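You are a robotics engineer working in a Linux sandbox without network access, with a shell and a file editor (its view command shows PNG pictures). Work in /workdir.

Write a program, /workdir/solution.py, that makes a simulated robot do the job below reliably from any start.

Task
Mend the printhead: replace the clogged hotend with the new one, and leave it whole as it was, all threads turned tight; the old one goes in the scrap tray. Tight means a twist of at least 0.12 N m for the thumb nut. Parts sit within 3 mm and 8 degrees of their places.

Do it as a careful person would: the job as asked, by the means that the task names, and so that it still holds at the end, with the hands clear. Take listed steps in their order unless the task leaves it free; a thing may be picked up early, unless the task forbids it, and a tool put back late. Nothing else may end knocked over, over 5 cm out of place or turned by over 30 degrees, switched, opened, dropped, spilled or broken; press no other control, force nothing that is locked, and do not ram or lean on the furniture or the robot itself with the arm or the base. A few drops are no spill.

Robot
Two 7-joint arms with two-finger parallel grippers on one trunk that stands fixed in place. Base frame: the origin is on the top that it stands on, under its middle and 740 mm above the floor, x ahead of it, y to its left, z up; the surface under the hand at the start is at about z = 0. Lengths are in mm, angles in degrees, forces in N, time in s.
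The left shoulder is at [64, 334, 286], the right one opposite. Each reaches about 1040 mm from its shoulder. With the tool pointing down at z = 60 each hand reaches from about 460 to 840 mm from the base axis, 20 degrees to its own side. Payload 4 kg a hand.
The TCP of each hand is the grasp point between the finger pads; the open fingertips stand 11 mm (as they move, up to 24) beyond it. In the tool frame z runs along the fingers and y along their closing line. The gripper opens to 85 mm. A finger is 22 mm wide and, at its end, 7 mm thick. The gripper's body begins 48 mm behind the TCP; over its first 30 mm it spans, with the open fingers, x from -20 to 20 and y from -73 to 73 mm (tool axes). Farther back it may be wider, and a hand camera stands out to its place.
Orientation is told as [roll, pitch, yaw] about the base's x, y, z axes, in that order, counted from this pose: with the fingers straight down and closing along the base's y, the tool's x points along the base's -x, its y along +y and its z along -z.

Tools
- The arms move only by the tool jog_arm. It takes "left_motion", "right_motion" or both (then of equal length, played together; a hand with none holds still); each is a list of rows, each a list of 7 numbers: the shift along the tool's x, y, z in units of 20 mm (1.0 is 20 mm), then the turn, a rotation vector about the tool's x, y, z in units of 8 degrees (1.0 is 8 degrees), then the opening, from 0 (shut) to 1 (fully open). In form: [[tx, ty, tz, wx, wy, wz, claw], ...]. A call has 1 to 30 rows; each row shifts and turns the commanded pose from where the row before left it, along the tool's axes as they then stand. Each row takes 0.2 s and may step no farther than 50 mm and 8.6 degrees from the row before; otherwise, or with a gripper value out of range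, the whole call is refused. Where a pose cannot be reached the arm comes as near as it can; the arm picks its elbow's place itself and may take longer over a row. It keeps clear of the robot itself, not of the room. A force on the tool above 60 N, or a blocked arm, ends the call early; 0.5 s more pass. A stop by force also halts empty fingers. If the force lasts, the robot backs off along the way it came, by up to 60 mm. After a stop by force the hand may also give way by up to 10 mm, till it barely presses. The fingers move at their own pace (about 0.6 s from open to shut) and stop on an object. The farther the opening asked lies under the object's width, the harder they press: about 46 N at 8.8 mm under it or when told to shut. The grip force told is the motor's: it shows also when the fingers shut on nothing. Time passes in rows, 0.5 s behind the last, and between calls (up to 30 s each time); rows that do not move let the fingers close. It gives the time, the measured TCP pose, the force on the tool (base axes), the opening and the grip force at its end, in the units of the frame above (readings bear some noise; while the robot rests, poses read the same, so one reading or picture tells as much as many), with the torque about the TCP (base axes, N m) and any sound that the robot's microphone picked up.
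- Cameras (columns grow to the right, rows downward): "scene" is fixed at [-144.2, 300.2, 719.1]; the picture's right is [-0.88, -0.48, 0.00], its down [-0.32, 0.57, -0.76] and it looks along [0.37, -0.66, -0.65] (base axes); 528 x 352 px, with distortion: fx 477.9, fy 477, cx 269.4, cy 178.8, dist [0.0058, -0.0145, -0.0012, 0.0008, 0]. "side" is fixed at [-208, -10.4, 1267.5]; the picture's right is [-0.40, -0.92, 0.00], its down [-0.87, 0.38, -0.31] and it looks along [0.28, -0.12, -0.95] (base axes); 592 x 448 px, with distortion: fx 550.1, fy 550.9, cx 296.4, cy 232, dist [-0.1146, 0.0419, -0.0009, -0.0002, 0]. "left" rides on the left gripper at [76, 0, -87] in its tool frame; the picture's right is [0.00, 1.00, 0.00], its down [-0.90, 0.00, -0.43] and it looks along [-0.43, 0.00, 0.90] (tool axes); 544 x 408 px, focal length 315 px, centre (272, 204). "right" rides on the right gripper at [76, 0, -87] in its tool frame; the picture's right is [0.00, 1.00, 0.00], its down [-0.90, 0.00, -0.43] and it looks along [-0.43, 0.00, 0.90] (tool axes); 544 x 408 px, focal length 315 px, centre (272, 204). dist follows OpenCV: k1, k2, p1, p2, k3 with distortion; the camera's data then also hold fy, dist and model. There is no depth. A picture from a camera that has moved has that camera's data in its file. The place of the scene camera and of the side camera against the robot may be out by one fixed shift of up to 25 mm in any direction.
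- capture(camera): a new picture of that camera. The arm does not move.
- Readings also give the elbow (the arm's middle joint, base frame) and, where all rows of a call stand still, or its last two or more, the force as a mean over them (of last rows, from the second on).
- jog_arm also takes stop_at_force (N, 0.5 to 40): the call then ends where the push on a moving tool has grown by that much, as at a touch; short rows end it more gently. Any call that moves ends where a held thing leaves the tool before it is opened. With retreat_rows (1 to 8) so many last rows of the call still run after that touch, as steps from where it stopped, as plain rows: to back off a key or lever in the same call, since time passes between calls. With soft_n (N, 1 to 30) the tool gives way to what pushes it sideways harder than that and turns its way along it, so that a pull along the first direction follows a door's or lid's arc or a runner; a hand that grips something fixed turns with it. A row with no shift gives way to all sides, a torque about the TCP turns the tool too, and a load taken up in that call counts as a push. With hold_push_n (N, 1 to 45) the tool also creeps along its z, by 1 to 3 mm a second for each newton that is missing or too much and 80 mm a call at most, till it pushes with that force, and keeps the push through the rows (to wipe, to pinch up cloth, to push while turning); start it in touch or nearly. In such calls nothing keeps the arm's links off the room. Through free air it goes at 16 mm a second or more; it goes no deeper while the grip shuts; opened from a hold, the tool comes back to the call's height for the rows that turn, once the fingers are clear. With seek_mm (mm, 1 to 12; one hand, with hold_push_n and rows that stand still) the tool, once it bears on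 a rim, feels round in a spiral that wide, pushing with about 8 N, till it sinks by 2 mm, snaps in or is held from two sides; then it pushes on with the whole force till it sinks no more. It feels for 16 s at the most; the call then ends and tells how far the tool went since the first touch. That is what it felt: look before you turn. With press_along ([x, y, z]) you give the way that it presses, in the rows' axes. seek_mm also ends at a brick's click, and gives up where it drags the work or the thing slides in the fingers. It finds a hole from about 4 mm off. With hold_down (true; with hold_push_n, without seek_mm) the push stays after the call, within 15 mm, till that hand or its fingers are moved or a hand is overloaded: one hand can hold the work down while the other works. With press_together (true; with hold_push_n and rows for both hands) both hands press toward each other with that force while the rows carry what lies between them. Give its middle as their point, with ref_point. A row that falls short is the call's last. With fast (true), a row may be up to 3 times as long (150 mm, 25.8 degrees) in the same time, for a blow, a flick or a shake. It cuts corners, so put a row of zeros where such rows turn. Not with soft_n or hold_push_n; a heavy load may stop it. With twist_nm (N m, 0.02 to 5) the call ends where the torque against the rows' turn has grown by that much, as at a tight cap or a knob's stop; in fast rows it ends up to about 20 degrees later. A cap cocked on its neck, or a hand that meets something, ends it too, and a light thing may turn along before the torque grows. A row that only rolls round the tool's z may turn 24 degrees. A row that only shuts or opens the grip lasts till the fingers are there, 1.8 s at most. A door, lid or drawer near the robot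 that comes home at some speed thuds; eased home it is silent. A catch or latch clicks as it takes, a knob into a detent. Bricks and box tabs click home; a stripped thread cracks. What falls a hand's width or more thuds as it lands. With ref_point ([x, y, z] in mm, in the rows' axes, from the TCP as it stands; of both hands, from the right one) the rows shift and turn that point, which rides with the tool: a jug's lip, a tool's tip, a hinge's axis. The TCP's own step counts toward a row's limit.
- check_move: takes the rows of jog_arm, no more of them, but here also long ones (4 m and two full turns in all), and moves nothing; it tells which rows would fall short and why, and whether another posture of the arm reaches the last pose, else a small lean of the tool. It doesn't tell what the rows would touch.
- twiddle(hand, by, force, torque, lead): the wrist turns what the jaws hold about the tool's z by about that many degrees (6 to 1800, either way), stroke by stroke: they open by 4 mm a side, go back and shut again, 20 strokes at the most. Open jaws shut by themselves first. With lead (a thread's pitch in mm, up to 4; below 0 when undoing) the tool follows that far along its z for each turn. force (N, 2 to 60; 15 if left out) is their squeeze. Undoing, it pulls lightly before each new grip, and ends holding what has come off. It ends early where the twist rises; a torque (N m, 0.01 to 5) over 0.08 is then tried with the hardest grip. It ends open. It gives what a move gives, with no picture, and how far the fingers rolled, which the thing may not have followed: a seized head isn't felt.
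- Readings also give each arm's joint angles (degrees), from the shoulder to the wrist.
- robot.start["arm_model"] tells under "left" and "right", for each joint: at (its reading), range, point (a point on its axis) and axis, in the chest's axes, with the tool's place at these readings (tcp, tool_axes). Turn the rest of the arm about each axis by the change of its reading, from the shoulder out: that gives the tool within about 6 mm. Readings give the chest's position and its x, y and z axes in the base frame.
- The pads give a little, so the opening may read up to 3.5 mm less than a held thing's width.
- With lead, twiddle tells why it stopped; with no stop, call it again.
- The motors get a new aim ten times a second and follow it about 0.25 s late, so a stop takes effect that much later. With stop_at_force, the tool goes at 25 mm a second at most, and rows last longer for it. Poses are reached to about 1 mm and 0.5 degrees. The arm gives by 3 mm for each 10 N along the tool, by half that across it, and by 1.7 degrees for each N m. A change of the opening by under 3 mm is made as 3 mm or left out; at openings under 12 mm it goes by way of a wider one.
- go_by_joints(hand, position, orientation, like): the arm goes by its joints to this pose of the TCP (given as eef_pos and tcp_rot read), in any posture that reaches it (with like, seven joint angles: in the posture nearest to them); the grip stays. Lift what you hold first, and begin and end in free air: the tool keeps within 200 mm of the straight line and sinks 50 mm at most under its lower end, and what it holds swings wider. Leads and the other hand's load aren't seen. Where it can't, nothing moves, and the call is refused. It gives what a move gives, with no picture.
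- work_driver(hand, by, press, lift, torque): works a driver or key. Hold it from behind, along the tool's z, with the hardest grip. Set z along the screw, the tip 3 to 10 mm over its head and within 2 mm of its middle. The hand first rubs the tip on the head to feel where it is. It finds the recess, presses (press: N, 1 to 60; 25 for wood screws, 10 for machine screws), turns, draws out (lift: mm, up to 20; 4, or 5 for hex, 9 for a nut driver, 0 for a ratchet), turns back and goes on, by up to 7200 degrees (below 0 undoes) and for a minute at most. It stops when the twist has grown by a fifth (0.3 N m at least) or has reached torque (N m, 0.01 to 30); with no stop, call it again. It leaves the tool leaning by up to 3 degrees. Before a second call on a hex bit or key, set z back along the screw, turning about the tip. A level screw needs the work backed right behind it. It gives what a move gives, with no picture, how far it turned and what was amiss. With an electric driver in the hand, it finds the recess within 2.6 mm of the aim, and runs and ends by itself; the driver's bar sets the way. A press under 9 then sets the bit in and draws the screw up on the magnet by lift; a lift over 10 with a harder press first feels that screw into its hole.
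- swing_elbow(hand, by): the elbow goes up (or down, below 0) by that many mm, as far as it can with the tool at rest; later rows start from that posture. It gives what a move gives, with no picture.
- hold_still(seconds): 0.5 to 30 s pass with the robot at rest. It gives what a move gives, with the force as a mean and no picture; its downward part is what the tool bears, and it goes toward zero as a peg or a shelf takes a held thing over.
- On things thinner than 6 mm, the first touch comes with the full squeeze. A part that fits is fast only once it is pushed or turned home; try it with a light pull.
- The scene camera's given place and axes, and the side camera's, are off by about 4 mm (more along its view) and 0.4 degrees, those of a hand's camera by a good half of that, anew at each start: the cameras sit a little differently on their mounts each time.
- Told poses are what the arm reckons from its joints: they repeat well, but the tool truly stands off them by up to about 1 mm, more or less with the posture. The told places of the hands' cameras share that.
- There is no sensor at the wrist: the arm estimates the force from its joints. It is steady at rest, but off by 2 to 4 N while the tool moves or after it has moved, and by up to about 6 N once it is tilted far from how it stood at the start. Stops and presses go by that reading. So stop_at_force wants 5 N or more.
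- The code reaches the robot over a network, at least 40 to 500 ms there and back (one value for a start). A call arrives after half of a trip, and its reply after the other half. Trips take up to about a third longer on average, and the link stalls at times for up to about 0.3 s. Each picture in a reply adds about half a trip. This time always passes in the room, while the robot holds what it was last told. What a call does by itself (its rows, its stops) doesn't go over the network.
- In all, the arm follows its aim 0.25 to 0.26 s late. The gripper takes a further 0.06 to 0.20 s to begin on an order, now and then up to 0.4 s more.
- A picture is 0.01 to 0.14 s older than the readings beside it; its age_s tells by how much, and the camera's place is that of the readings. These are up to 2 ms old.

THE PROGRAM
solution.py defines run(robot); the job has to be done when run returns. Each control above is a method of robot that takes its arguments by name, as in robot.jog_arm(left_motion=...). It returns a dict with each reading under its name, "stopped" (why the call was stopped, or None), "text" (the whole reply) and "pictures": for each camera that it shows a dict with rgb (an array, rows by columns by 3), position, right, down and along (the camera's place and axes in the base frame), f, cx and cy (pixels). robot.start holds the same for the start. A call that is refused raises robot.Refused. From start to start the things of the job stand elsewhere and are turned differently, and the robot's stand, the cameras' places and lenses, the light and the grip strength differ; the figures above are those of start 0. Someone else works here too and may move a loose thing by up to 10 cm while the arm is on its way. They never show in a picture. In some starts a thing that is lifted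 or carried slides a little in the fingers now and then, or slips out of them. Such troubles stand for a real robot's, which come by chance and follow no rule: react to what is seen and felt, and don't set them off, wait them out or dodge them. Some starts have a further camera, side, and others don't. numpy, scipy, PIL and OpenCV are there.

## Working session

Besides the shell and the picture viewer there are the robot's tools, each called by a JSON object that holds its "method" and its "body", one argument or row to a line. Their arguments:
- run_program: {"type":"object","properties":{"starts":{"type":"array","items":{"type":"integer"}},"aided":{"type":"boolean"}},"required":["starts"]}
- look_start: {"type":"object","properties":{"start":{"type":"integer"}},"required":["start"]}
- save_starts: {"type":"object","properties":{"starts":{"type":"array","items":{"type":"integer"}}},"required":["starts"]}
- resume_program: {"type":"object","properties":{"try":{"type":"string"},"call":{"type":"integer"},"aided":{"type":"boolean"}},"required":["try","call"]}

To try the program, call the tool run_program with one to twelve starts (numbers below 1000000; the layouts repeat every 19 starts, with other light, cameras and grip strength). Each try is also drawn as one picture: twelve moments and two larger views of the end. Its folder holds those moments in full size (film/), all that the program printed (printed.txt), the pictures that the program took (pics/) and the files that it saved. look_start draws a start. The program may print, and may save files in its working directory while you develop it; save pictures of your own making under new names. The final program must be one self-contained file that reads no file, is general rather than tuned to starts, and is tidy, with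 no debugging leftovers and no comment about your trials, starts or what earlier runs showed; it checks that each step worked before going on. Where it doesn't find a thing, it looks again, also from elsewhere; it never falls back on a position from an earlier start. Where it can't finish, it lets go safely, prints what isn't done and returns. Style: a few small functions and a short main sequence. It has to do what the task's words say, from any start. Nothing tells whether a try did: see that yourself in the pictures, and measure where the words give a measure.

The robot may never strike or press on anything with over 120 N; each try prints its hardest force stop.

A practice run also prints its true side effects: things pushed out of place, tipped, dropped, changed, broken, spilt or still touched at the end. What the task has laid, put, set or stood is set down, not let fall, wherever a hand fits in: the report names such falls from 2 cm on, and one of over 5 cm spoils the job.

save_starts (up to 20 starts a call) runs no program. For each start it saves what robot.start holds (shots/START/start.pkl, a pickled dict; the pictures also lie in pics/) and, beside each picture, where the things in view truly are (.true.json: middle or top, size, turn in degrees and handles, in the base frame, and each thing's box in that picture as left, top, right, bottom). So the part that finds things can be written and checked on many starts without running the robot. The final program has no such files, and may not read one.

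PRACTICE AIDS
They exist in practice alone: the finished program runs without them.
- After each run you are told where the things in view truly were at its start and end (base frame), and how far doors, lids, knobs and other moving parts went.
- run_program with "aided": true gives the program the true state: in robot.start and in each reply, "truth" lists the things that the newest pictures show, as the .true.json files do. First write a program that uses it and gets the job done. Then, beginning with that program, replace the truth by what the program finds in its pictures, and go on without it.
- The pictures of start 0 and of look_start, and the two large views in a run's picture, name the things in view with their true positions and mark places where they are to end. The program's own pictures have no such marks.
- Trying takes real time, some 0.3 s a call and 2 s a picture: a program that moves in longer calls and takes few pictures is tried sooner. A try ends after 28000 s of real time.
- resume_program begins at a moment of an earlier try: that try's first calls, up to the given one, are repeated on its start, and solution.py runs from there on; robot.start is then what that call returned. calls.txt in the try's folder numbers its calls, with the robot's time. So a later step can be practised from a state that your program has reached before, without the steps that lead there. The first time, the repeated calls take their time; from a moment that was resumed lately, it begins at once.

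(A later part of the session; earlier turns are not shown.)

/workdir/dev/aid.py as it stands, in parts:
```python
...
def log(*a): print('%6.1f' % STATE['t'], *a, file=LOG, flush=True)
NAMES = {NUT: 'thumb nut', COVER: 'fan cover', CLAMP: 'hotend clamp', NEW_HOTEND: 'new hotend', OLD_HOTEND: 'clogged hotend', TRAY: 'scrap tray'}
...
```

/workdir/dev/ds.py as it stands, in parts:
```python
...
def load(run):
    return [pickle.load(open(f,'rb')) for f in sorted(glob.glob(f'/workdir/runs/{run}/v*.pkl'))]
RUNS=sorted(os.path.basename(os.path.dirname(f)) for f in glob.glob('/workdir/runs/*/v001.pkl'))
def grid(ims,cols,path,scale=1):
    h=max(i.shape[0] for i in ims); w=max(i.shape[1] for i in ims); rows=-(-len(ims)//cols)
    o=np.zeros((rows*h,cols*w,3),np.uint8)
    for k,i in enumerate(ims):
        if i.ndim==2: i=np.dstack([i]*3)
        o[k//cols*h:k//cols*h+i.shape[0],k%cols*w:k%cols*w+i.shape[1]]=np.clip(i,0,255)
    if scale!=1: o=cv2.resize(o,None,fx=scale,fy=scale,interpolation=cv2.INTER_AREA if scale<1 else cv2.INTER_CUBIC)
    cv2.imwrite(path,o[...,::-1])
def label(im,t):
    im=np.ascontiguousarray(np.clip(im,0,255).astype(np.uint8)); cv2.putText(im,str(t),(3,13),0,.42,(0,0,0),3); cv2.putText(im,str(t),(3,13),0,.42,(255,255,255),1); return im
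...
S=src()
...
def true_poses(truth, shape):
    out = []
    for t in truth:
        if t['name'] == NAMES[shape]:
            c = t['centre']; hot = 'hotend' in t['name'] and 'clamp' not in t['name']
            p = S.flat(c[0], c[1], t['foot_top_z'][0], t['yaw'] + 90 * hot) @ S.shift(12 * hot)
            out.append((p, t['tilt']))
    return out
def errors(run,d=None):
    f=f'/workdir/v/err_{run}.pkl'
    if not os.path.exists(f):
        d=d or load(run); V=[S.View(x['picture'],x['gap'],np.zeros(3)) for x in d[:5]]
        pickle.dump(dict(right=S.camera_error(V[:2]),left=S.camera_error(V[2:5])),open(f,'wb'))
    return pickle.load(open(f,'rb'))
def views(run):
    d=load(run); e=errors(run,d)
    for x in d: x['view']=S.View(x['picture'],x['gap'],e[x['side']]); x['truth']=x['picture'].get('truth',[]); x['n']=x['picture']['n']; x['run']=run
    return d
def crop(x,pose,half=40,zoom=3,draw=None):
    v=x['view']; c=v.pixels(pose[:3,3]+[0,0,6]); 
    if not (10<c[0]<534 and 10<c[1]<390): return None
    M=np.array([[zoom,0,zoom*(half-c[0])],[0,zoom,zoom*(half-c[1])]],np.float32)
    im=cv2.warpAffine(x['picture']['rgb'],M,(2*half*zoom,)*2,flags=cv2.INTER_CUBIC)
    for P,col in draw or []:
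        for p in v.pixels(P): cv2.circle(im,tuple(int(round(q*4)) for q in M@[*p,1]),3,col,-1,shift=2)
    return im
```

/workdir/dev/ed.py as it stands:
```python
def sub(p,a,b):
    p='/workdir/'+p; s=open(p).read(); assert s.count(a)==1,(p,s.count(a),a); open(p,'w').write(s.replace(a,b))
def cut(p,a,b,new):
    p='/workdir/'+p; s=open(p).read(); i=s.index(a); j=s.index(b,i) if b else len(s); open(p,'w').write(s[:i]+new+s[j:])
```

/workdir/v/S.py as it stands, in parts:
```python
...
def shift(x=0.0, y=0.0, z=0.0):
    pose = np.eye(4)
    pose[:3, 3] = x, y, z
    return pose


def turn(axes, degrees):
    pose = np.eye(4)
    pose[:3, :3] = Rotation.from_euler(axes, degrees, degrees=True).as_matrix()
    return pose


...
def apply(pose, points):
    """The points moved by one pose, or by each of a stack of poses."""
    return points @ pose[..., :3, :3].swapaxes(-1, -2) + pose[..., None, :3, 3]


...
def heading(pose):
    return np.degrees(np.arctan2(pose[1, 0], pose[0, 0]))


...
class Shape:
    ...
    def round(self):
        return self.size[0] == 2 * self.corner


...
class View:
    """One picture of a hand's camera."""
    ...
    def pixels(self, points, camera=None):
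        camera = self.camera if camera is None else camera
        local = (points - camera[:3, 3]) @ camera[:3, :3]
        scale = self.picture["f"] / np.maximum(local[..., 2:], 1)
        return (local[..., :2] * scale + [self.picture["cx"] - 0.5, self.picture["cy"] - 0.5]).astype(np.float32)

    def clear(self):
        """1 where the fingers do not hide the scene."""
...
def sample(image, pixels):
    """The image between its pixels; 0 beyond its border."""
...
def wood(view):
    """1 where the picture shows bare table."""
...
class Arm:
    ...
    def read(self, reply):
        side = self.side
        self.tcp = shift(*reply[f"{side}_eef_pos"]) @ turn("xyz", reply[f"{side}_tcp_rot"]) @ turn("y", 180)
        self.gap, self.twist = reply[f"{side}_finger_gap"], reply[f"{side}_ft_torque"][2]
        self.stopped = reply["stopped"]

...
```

View /workdir/v/a.png

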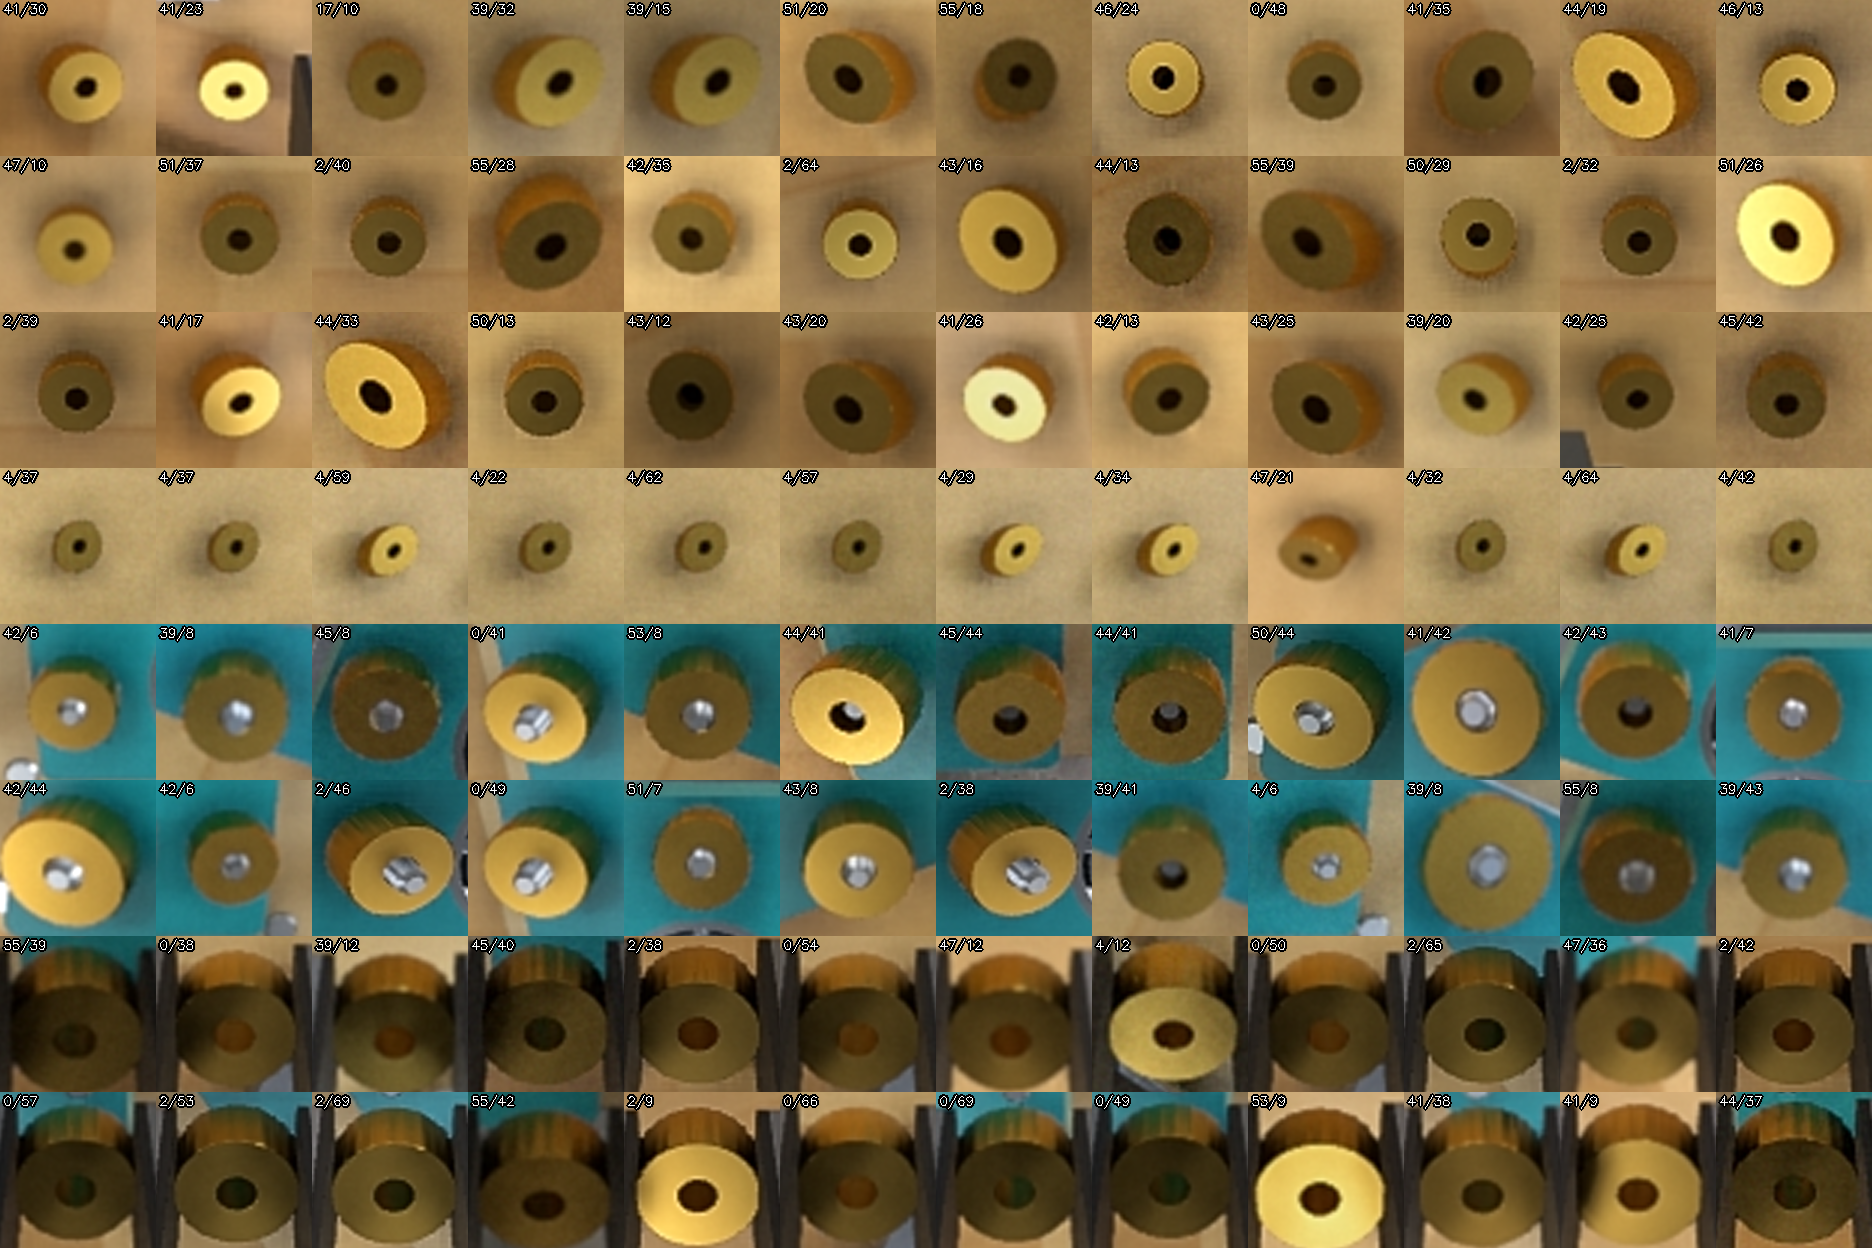

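```bash
cd /workdir && cat > dev/cases.py <<'EOF'
import sys,time; sys.path.insert(0,'/workdir/dev')
from ds import *
import random; random.seed(1)
D=[x for r in RUNS for x in views(r)]
SH={'left thumb nut':S.NUT,'right thumb nut':S.NUT,'fan cover':S.COVER,'hotend clamp':S.CLAMP,'clogged hotend':S.OLD_HOTEND,'new hotend':S.NEW_HOTEND,'scrap tray':S.TRAY}
def cases(shape,cond):
    out=[]
    for x in D:
        for p,tilt in true_poses(x['truth'],shape):
            v=x['view']; px=v.pixels(p[:3,3]); d=S.norm(p[:3,3]-v.camera[:3,3])
            if 30<px[0]<514 and 30<px[1]<350 and cond(x,p,d) and S.sample(v.clear(),px[None])[0]>(-1 if x['held'] else .5): out.append((x,p))
    random.shuffle(out); return out
def tag(x): return x['run'][9:]+'/%d'%x['n']
EOF
cat > dev/t7.py <<'EOF'
from cases import *
for x in D:
    if x['held']:
        g=x['tcp']@S.inv(x['hold']); c=true_poses(x['truth'],SH[x['held']])
        if c:
            p,t=min(c,key=lambda c:S.norm(c[0][:3,3]-g[:3,3])); d=p[:3,3]-g[:3,3]
            if S.norm(d)>2.2 or t>2: print(tag(x),x['held'],'along,across,z',(S.turn('z',-S.heading(x['tcp']))[:3,:3]@d).round(1),'tilt',t,'lean %.0f'%np.degrees(np.arccos(-x['tcp'][2,2])))
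ims=[]
for sh in (S.NEW_HOTEND,S.OLD_HOTEND):
  for cond,n in ((lambda x,p,d:p[2,3]<8 and d<260,12),(lambda x,p,d:p[2,3]<8 and d>330,6),(lambda x,p,d:30<p[2,3]<40 and d<200 and (x['poses']['hotend clamp'][2,3]<9),9),(lambda x,p,d:p[2,3]>85,9)):
    for x,p in cases(sh,cond)[:n]:
        ims.append(label(crop(x,p@S.shift(-8),52,2),tag(x)))
grid(ims,9,'v/a.png')
EOF
python dev/t7.py
```

```text
0/12 right thumb nut along,across,z [2.5 0.3 0.2] tilt 1 lean 1
4/12 right thumb nut along,across,z [-2.9  0.3  0.6] tilt 0 lean 8
4/15 fan cover along,across,z [ 0.5 -1.6 -1.7] tilt 0 lean 22
44/31 hotend clamp along,across,z [ 0.8 -0.4 -6.7] tilt 6 lean 8
45/12 right thumb nut along,across,z [ 0.3 -0.4 -3.9] tilt 1 lean 8
45/23 clogged hotend along,across,z [-1.1 -0.3 -3.6] tilt 4 lean 22
46/33 fan cover along,across,z [ 0.1 -0.  -4.8] tilt 0 lean 0
47/15 fan cover along,across,z [-0.4 -0.1 -7. ] tilt 0 lean 0
47/21 clogged hotend along,across,z [-0.6 -0.1 -2.7] tilt 3 lean 0
50/15 fan cover along,across,z [ 0.2 -0.8 -7.4] tilt 4 lean 22
50/24 new hotend along,across,z [ 6.9  1.4 -2.1] tilt 2 lean 38
51/35 left thumb nut along,across,z [-0.1  0.2 -2.3] tilt 1 lean 0
55/18 hotend clamp along,across,z [-0.1  0.  -4.7] tilt 5 lean 22
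55/27 new hotend along,across,z [-1.5  0.  -3.4] tilt 4 lean 30
```

View /workdir/v/a.png

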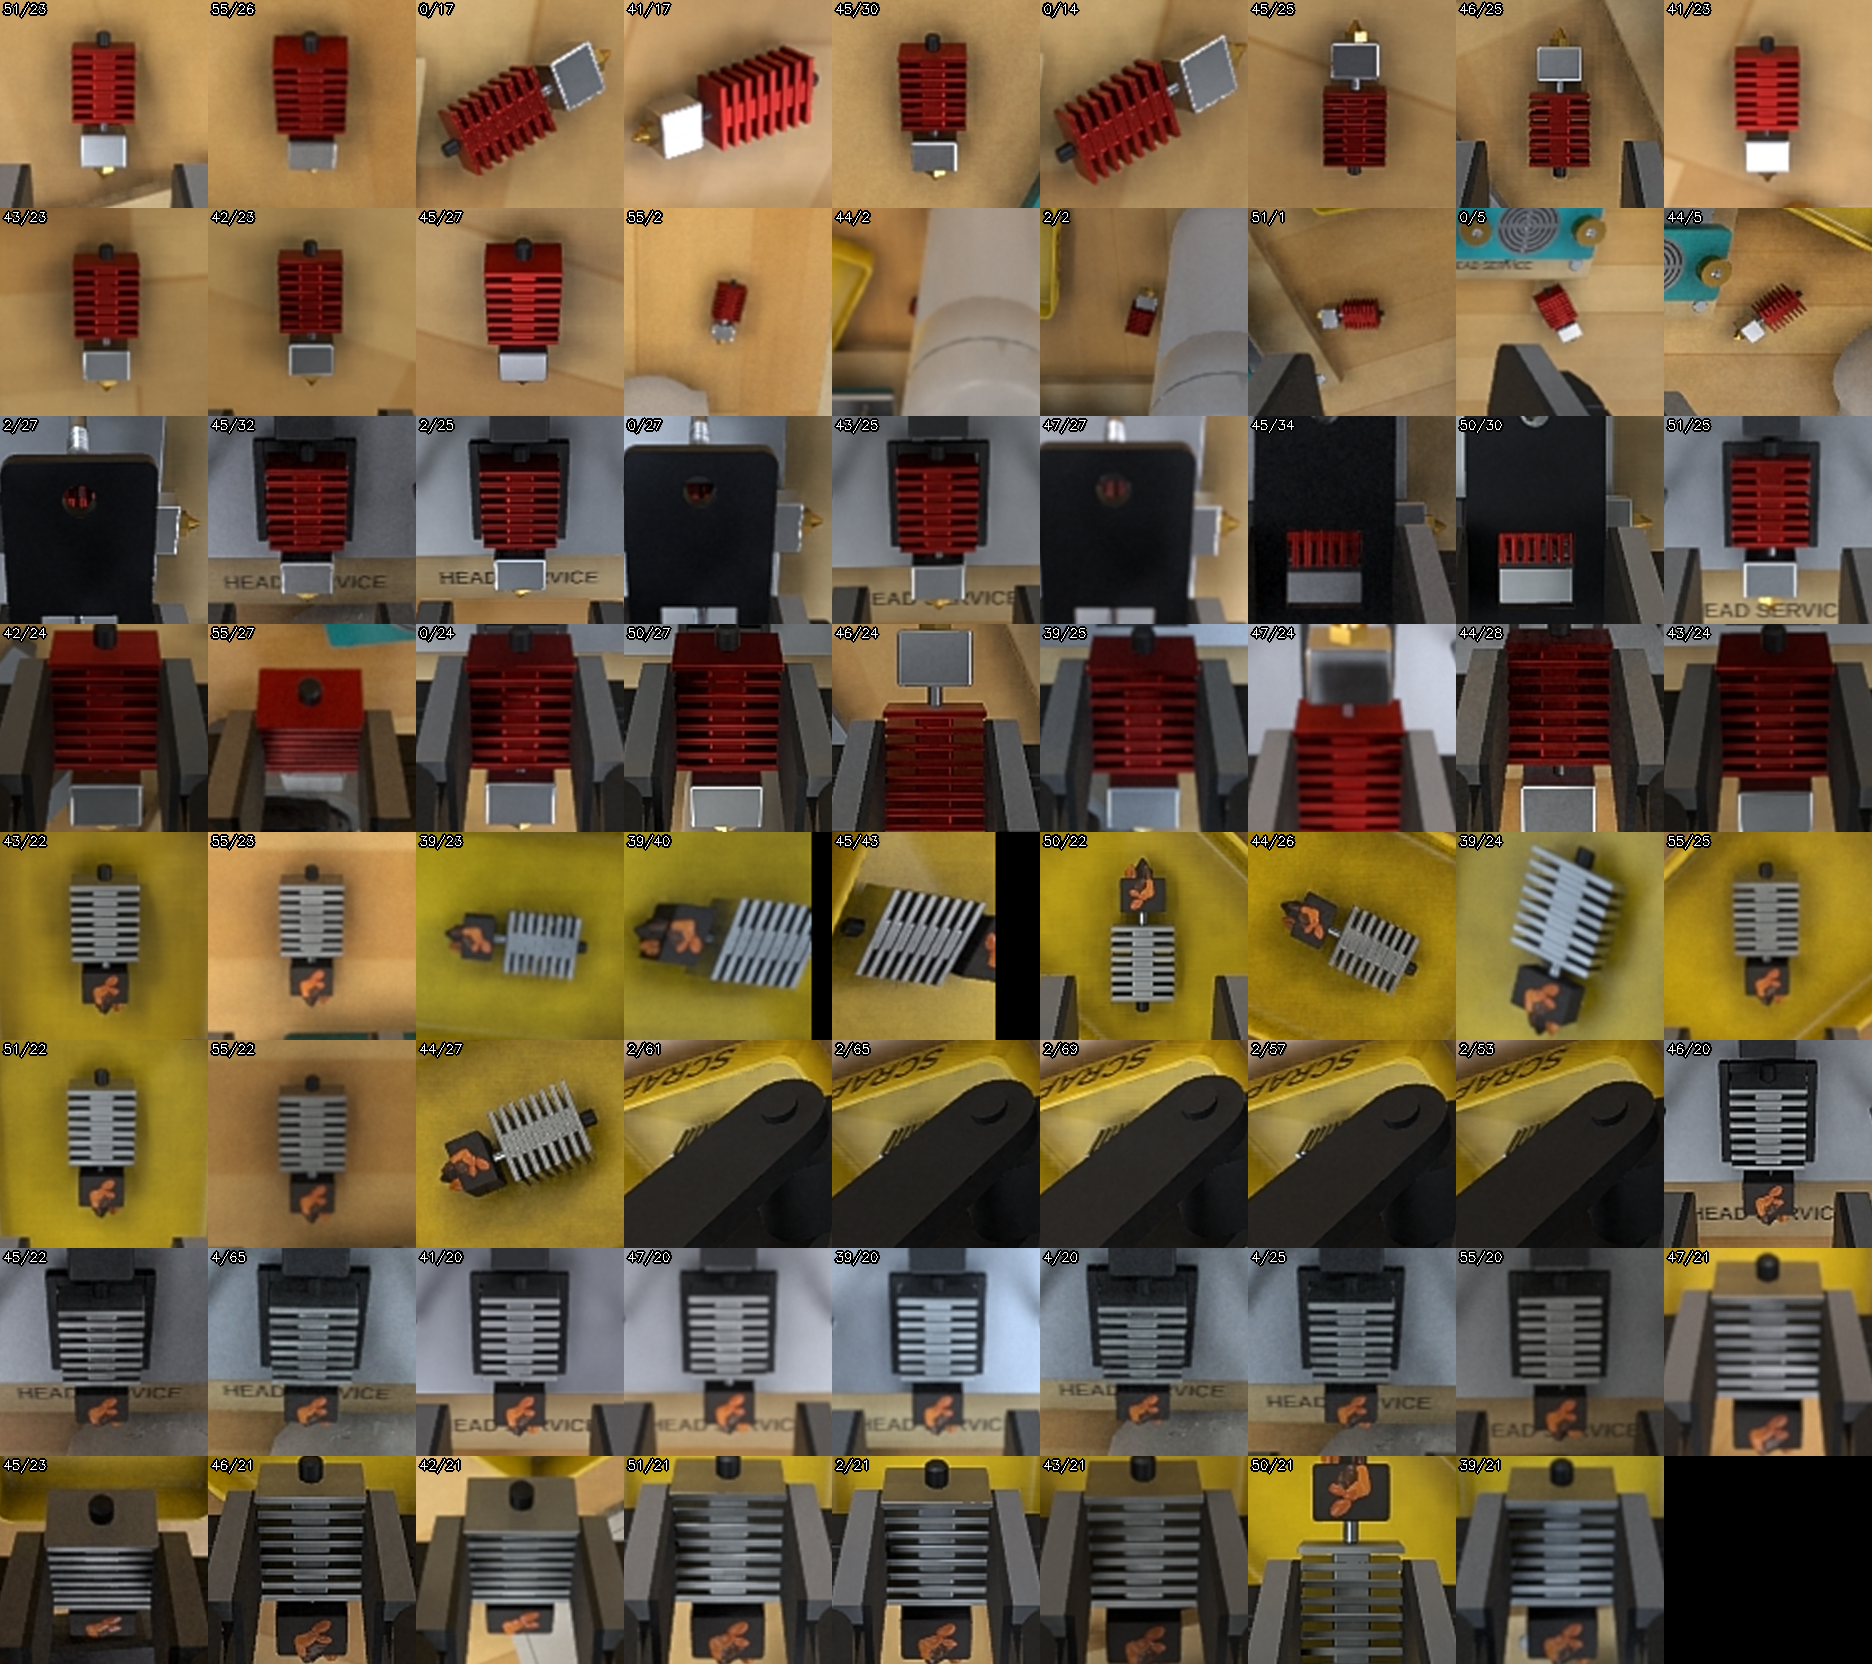

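```bash
cd /workdir && cat > dev/t7.py <<'EOF'
from cases import *
pts={S.NUT:[(6.5,0,11),(-6.5,0,11),(0,6.5,11),(0,-6.5,11)],S.COVER:[(x,y,12) for x in (-26,26,40,-40) for y in (-16,16)],S.CLAMP:[(x,y,5) for x in (-20,20) for y in (-9,0,9)],
 S.NEW_HOTEND:[(x,y,14) for x in (-9,-3,3,9) for y in (-7,0,7)],S.OLD_HOTEND:[(x,y,14) for x in (-9,-3,3,9) for y in (-7,0,7)],S.TRAY:[(x,y,4) for x in (-40,40) for y in (-25,25)]}
def uvl(c): c=c+8; return np.log(c[0]/c[1]),np.log(c[1]/c[2]),c.mean()-8,c.max()-8
q=[0.5,3,25,50,75,97,99.5]
for x in D: x['b']=cv2.GaussianBlur(x['view'].rgb,(0,0),1.0)
def show(name,R):
    R=np.array(R); print(name,len(R)); 
    for i,k in enumerate('uvLM'): print('   ',k,np.percentile(R[:,i],q))
for sh,P in pts.items():
  for lo,hi in ((-1,8),(30,75),(85,200)):
    R=[]
    for x,p in cases(sh,lambda x,p,d:lo<p[2,3]<hi and d<300 and (lo>80 or not x['held']) and (sh in (S.NUT,S.COVER,S.TRAY) or lo!=30 or x['poses']['fan cover'][2,3]<9 and (sh is S.CLAMP or x['poses']['hotend clamp'][2,3]<9))):
        px=x['view'].pixels(S.apply(p,np.array(P,float))); ok=S.sample(x['view'].clear(),px)>.99
        if ok.sum()>=3: R.append(uvl(np.median(S.sample(x['b'],px[ok]),0)))
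    if R: show(NAMES[sh]+str(lo),R)
R=[]
for x in D:
    m=S.wood(x['view'])*x['view'].clear()>0
    if m.sum()>1000: R.append(uvl(np.median(x['b'][m],0)))
show('wood',R)
R=[]
for x,p in cases(S.NUT,lambda x,p,d:p[2,3]<3 and d<300): R.append(uvl(S.sample(x['b'],x['view'].pixels(p[:3,3]+[0,0,11])[None])[0]))
show('hole',R)
EOF
cd dev && python t7.py
```

```text
bash:  3795 Killed                     python t7.py
```

```bash
cd /workdir && free -m | head -2 && python - <<'EOF'
import sys; sys.path.insert(0,'/workdir/dev')
from ed import *
cut('dev/ds.py','def views(','def crop(','''class Rec(dict):
    last=None
    def __missing__(x,k):
        if k!='view': raise KeyError(k)
        if Rec.last is None or Rec.last[0] is not x: Rec.last=(x,S.View(x['picture'],x['gap'],x['err']))
        return Rec.last[1]
def views(run):
    d=[Rec(x) for x in load(run)]; e=errors(run,d)
    for x in d: x['err']=e[x['side']]; x['truth']=x['picture'].get('truth',[]); x['n']=x['picture']['n']; x['run']=run
    return d
''')
s=open('/workdir/dev/t7.py').read().replace("for x in D: x['b']=cv2.GaussianBlur(x['view'].rgb,(0,0),1.0)","B=lambda x:cv2.GaussianBlur(x['view'].rgb,(0,0),1.0)").replace("x['b']","B(x)"); open('/workdir/dev/t7.py','w').write(s)
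EOF
cd dev && time python t7.py
```

```text
               total        used        free      shared  buff/cache   available
Mem:            3984         269        3817          13          44        3715
thumb nut-1 250
    u [0.   0.03 0.19 0.22 0.24 0.27 0.28]
    v [0.23 0.5  0.72 0.77 0.8  0.87 0.91]
    L [ 42.52  48.48  68.69  83.53 132.03 210.15 223.19]
    M [ 65.29  72.94  99.28 118.95 182.79 253.84 254.72]
thumb nut30 229
    u [-0.    0.07  0.19  0.21  0.23  0.25  0.27]
    v [0.4  0.54 0.72 0.75 0.79 0.86 0.89]
    L [ 46.22  52.86  73.76  96.97 127.76 185.85 220.96]
    M [ 70.06  76.93 102.96 133.68 176.77 228.79 254.56]
thumb nut85 27
    u [0.15 0.15 0.21 0.21 0.23 0.28 0.29]
    v [0.66 0.66 0.73 0.77 0.8  0.94 1.01]
    L [ 31.87  37.54  49.33  71.82 123.99 177.75 177.83]
    M [ 50.04  55.28  73.59 101.7  167.5  235.37 240.64]
fan cover-1 46
    u [-1.25 -1.24 -1.18 -1.12 -1.09 -0.61 -0.6 ]
    v [-0.1  -0.1  -0.07 -0.05 -0.03 -0.   -0.  ]
    L [ 78.13  79.33  91.42  99.68 110.98 138.24 147.42]
    M [104.43 106.36 122.44 135.07 153.16 177.23 180.21]
fan cover30 195
    u [-1.33 -1.27 -1.17 -1.   -0.88 -0.41 -0.3 ]
    v [-0.12 -0.11 -0.07 -0.05 -0.03  0.01  0.03]
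    L [ 69.46  73.74  86.62  98.86 108.37 127.08 160.61]
    M [ 89.79  96.82 114.31 131.84 143.6  161.8  177.55]
fan cover85 29
    u [-1.25 -1.23 -1.19 -1.15 -1.11 -1.02 -0.89]
    v [-0.12 -0.11 -0.08 -0.06 -0.03 -0.01 -0.01]
    L [ 70.61  70.68  82.67  90.83  97.75 113.29 118.07]
    M [ 94.37  95.52 112.18 121.4  135.35 153.81 159.57]
hotend clamp-1 36
    u [-0.13 -0.12 -0.06 -0.05 -0.04 -0.02 -0.02]
    v [-0.17 -0.16 -0.12 -0.11 -0.08 -0.04 -0.04]
    L [24.28 24.33 27.54 34.   36.86 49.75 50.  ]
    M [26.55 26.8  30.04 37.87 43.06 53.53 54.47]Traceback (most recent call last):
  File "/workdir/dev/t7.py", line 13, in <module>
    for x,p in cases(sh,lambda x,p,d:lo<p[2,3]<hi and d<300 and (lo>80 or not x['held']) and (sh in (S.NUT,S.COVER,S.TRAY) or lo!=30 or x['poses']['fan cover'][2,3]<9 and (sh is S.CLAMP or x['poses']['hotend clamp'][2,3]<9))):
               ~~~~~^^^^^^^^^^^^^^^^^^^^^^^^^^^^^^^^^^^^^^^^^^^^^^^^^^^^^^^^^^^^^^^^^^^^^^^^^^^^^^^^^^^^^^^^^^^^^^^^^^^^^^^^^^^^^^^^^^^^^^^^^^^^^^^^^^^^^^^^^^^^^^^^^^^^^^^^^^^^^^^^^^^^^^^^^^^^^^^^^^^^^^^^^^^^^^^^^^^^^^^^^^^^^
  File "/workdir/dev/cases.py", line 11, in cases
    if 30<px[0]<514 and 30<px[1]<350 and cond(x,p,d) and S.sample(v.clear(),px[None])[0]>(-1 if x['held'] else .5): out.append((x,p))
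                                         ~~~~^^^^^^^
  File "/workdir/dev/t7.py", line 13, in <lambda>
    for x,p in cases(sh,lambda x,p,d:lo<p[2,3]<hi and d<300 and (lo>80 or not x['held']) and (sh in (S.NUT,S.COVER,S.TRAY) or lo!=30 or x['poses']['fan cover'][2,3]<9 and (sh is S.CLAMP or x['poses']['hotend clamp'][2,3]<9))):
                                                                                                                                        ~~~~~~~~~~~~~~~~~~~~~~~^^^^^
TypeError: 'NoneType' object is not subscriptable

real	0m4.898s
user	0m3.605s
sys	0m1.264s
```

```bash
cd /workdir/dev && sed -i "s/x\['poses'\]\['fan cover'\]\[2,3\]<9/x['n']>8 and x['poses']['fan cover'][2,3]<9/" t7.py && python t7.py | tail -n +31
```

```text
hotend clamp-1 36
    u [-0.13 -0.12 -0.06 -0.05 -0.04 -0.02 -0.02]
    v [-0.17 -0.16 -0.12 -0.11 -0.08 -0.04 -0.04]
    L [24.28 24.33 27.54 34.   36.86 49.75 50.  ]
    M [26.55 26.8  30.04 37.87 43.06 53.53 54.47]Traceback (most recent call last):
  File "/workdir/dev/t7.py", line 13, in <module>
    for x,p in cases(sh,lambda x,p,d:lo<p[2,3]<hi and d<300 and (lo>80 or not x['held']) and (sh in (S.NUT,S.COVER,S.TRAY) or lo!=30 or x['n']>8 and x['poses']['fan cover'][2,3]<9 and (sh is S.CLAMP or x['poses']['hotend clamp'][2,3]<9))):
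               ~~~~~^^^^^^^^^^^^^^^^^^^^^^^^^^^^^^^^^^^^^^^^^^^^^^^^^^^^^^^^^^^^^^^^^^^^^^^^^^^^^^^^^^^^^^^^^^^^^^^^^^^^^^^^^^^^^^^^^^^^^^^^^^^^^^^^^^^^^^^^^^^^^^^^^^^^^^^^^^^^^^^^^^^^^^^^^^^^^^^^^^^^^^^^^^^^^^^^^^^^^^^^^^^^^^^^^^^^^^^^^^
  File "/workdir/dev/cases.py", line 11, in cases
    if 30<px[0]<514 and 30<px[1]<350 and cond(x,p,d) and S.sample(v.clear(),px[None])[0]>(-1 if x['held'] else .5): out.append((x,p))
                                         ~~~~^^^^^^^
  File "/workdir/dev/t7.py", line 13, in <lambda>
    for x,p in cases(sh,lambda x,p,d:lo<p[2,3]<hi and d<300 and (lo>80 or not x['held']) and (sh in (S.NUT,S.COVER,S.TRAY) or lo!=30 or x['n']>8 and x['poses']['fan cover'][2,3]<9 and (sh is S.CLAMP or x['poses']['hotend clamp'][2,3]<9))):
                                                                                                                                                     ~~~~~~~~~~~~~~~~~~~~~~~^^^^^
TypeError: 'NoneType' object is not subscriptable
```

```bash
cd /workdir/dev && python - <<'EOF'
from ed import *
s=open('t7.py').read().replace("x['n']>8 and x['poses']['fan cover'][2,3]<9","low(x,'fan cover')").replace("x['poses']['hotend clamp'][2,3]<9","low(x,'hotend clamp')"); open('t7.py','w').write(s)
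open('cases.py','a').write("def low(x,n): return x['poses'][n] is not None and x['poses'][n][2,3]<9\n")
EOF
python t7.py | tail -n +36
```

```text
hotend clamp30 28
    u [-0.12 -0.11 -0.06 -0.05 -0.03 -0.02 -0.02]
    v [-0.17 -0.16 -0.12 -0.1  -0.07 -0.04 -0.04]
    L [20.4  20.63 24.27 28.91 32.19 38.99 41.68]
    M [21.62 22.87 26.6  31.42 35.4  43.83 49.03]
hotend clamp85 27
    u [-0.11 -0.1  -0.05 -0.05 -0.02 -0.    0.01]
    v [-0.16 -0.16 -0.1  -0.1  -0.07 -0.04 -0.04]
    L [13.86 15.72 17.83 22.11 26.7  32.01 39.1 ]
    M [15.03 16.83 19.44 23.78 29.55 36.73 46.  ]
new hotend-1 53
    u [0.45 1.01 1.22 1.33 1.39 1.5  1.55]
    v [0.01 0.03 0.07 0.09 0.12 0.23 0.32]
    L [ 28.94  30.54  39.68  47.4   58.36  91.66 178.53]
    M [ 69.31  70.23  87.38 103.3  119.74 175.26 228.26]
new hotend30 13
    u [1.15 1.2  1.33 1.35 1.44 1.51 1.54]
    v [0.02 0.02 0.06 0.08 0.11 0.18 0.19]
    L [31.49 31.9  37.64 39.11 45.95 71.65 72.01]
    M [ 73.91  75.87  84.1   87.57  98.43 146.33 149.11]
new hotend85 18
    u [0.99 1.04 1.23 1.39 1.45 1.55 1.58]
    v [0.02 0.02 0.04 0.06 0.11 0.29 0.3 ]
    L [20.89 21.55 26.62 30.43 37.62 59.27 69.44]
    M [ 52.43  54.09  60.86  71.24  84.06 115.39 138.64]
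clogged hotend-1 36
    u [-0.08 -0.08 -0.03 -0.02 -0.    0.02  0.02]
    v [-0.08 -0.07 -0.02 -0.01  0.02  0.07  0.08]
    L [ 85.23  90.36 108.13 115.82 128.54 160.27 160.52]
    M [ 86.25  91.63 110.16 119.57 133.23 164.64 165.19]
clogged hotend30 32
    u [-0.09 -0.08 -0.07 -0.07 -0.04 -0.02 -0.01]
    v [-0.08 -0.05 -0.04 -0.04 -0.03  0.02  0.03]
    L [ 80.85  81.39  92.69  97.12 106.82 127.73 135.44]
    M [ 82.55  82.55  97.35 102.24 111.58 132.24 146.94]
clogged hotend85 14
    u [-0.08 -0.07 -0.03 -0.02  0.    0.08  0.09]
    v [-0.07 -0.06 -0.02 -0.    0.03  0.2   0.26]
    L [ 62.94  64.58  70.17  77.79  86.81 112.56 115.71]
    M [ 68.53  68.67  75.28  81.44  89.12 115.76 119.35]
scrap tray-1 39
    u [0.1  0.1  0.14 0.17 0.19 0.22 0.22]
    v [0.59 0.7  1.02 1.28 1.43 1.67 1.68]
    L [ 81.16  87.48 104.59 114.46 126.74 164.65 167.67]
    M [124.55 134.39 153.31 165.01 181.65 230.53 233.95]
wood 725
    u [0.12 0.14 0.19 0.21 0.23 0.25 0.26]
    v [0.27 0.31 0.38 0.41 0.44 0.47 0.5 ]
    L [102.4  107.74 120.88 132.38 144.6  165.44 174.74]
    M [136.14 141.13 158.05 169.8  184.68 213.79 224.66]
hole 340
    u [-0.95  0.05  0.3   0.42  0.49  0.66  0.73]
    v [-0.09  0.06  0.68  0.79  0.9   1.1   1.51]
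    L [  1.68   4.86  12.89  17.14  26.62  77.67 106.76]
    M [  3.36   8.55  24.43  30.79  44.71 107.27 140.68]
```

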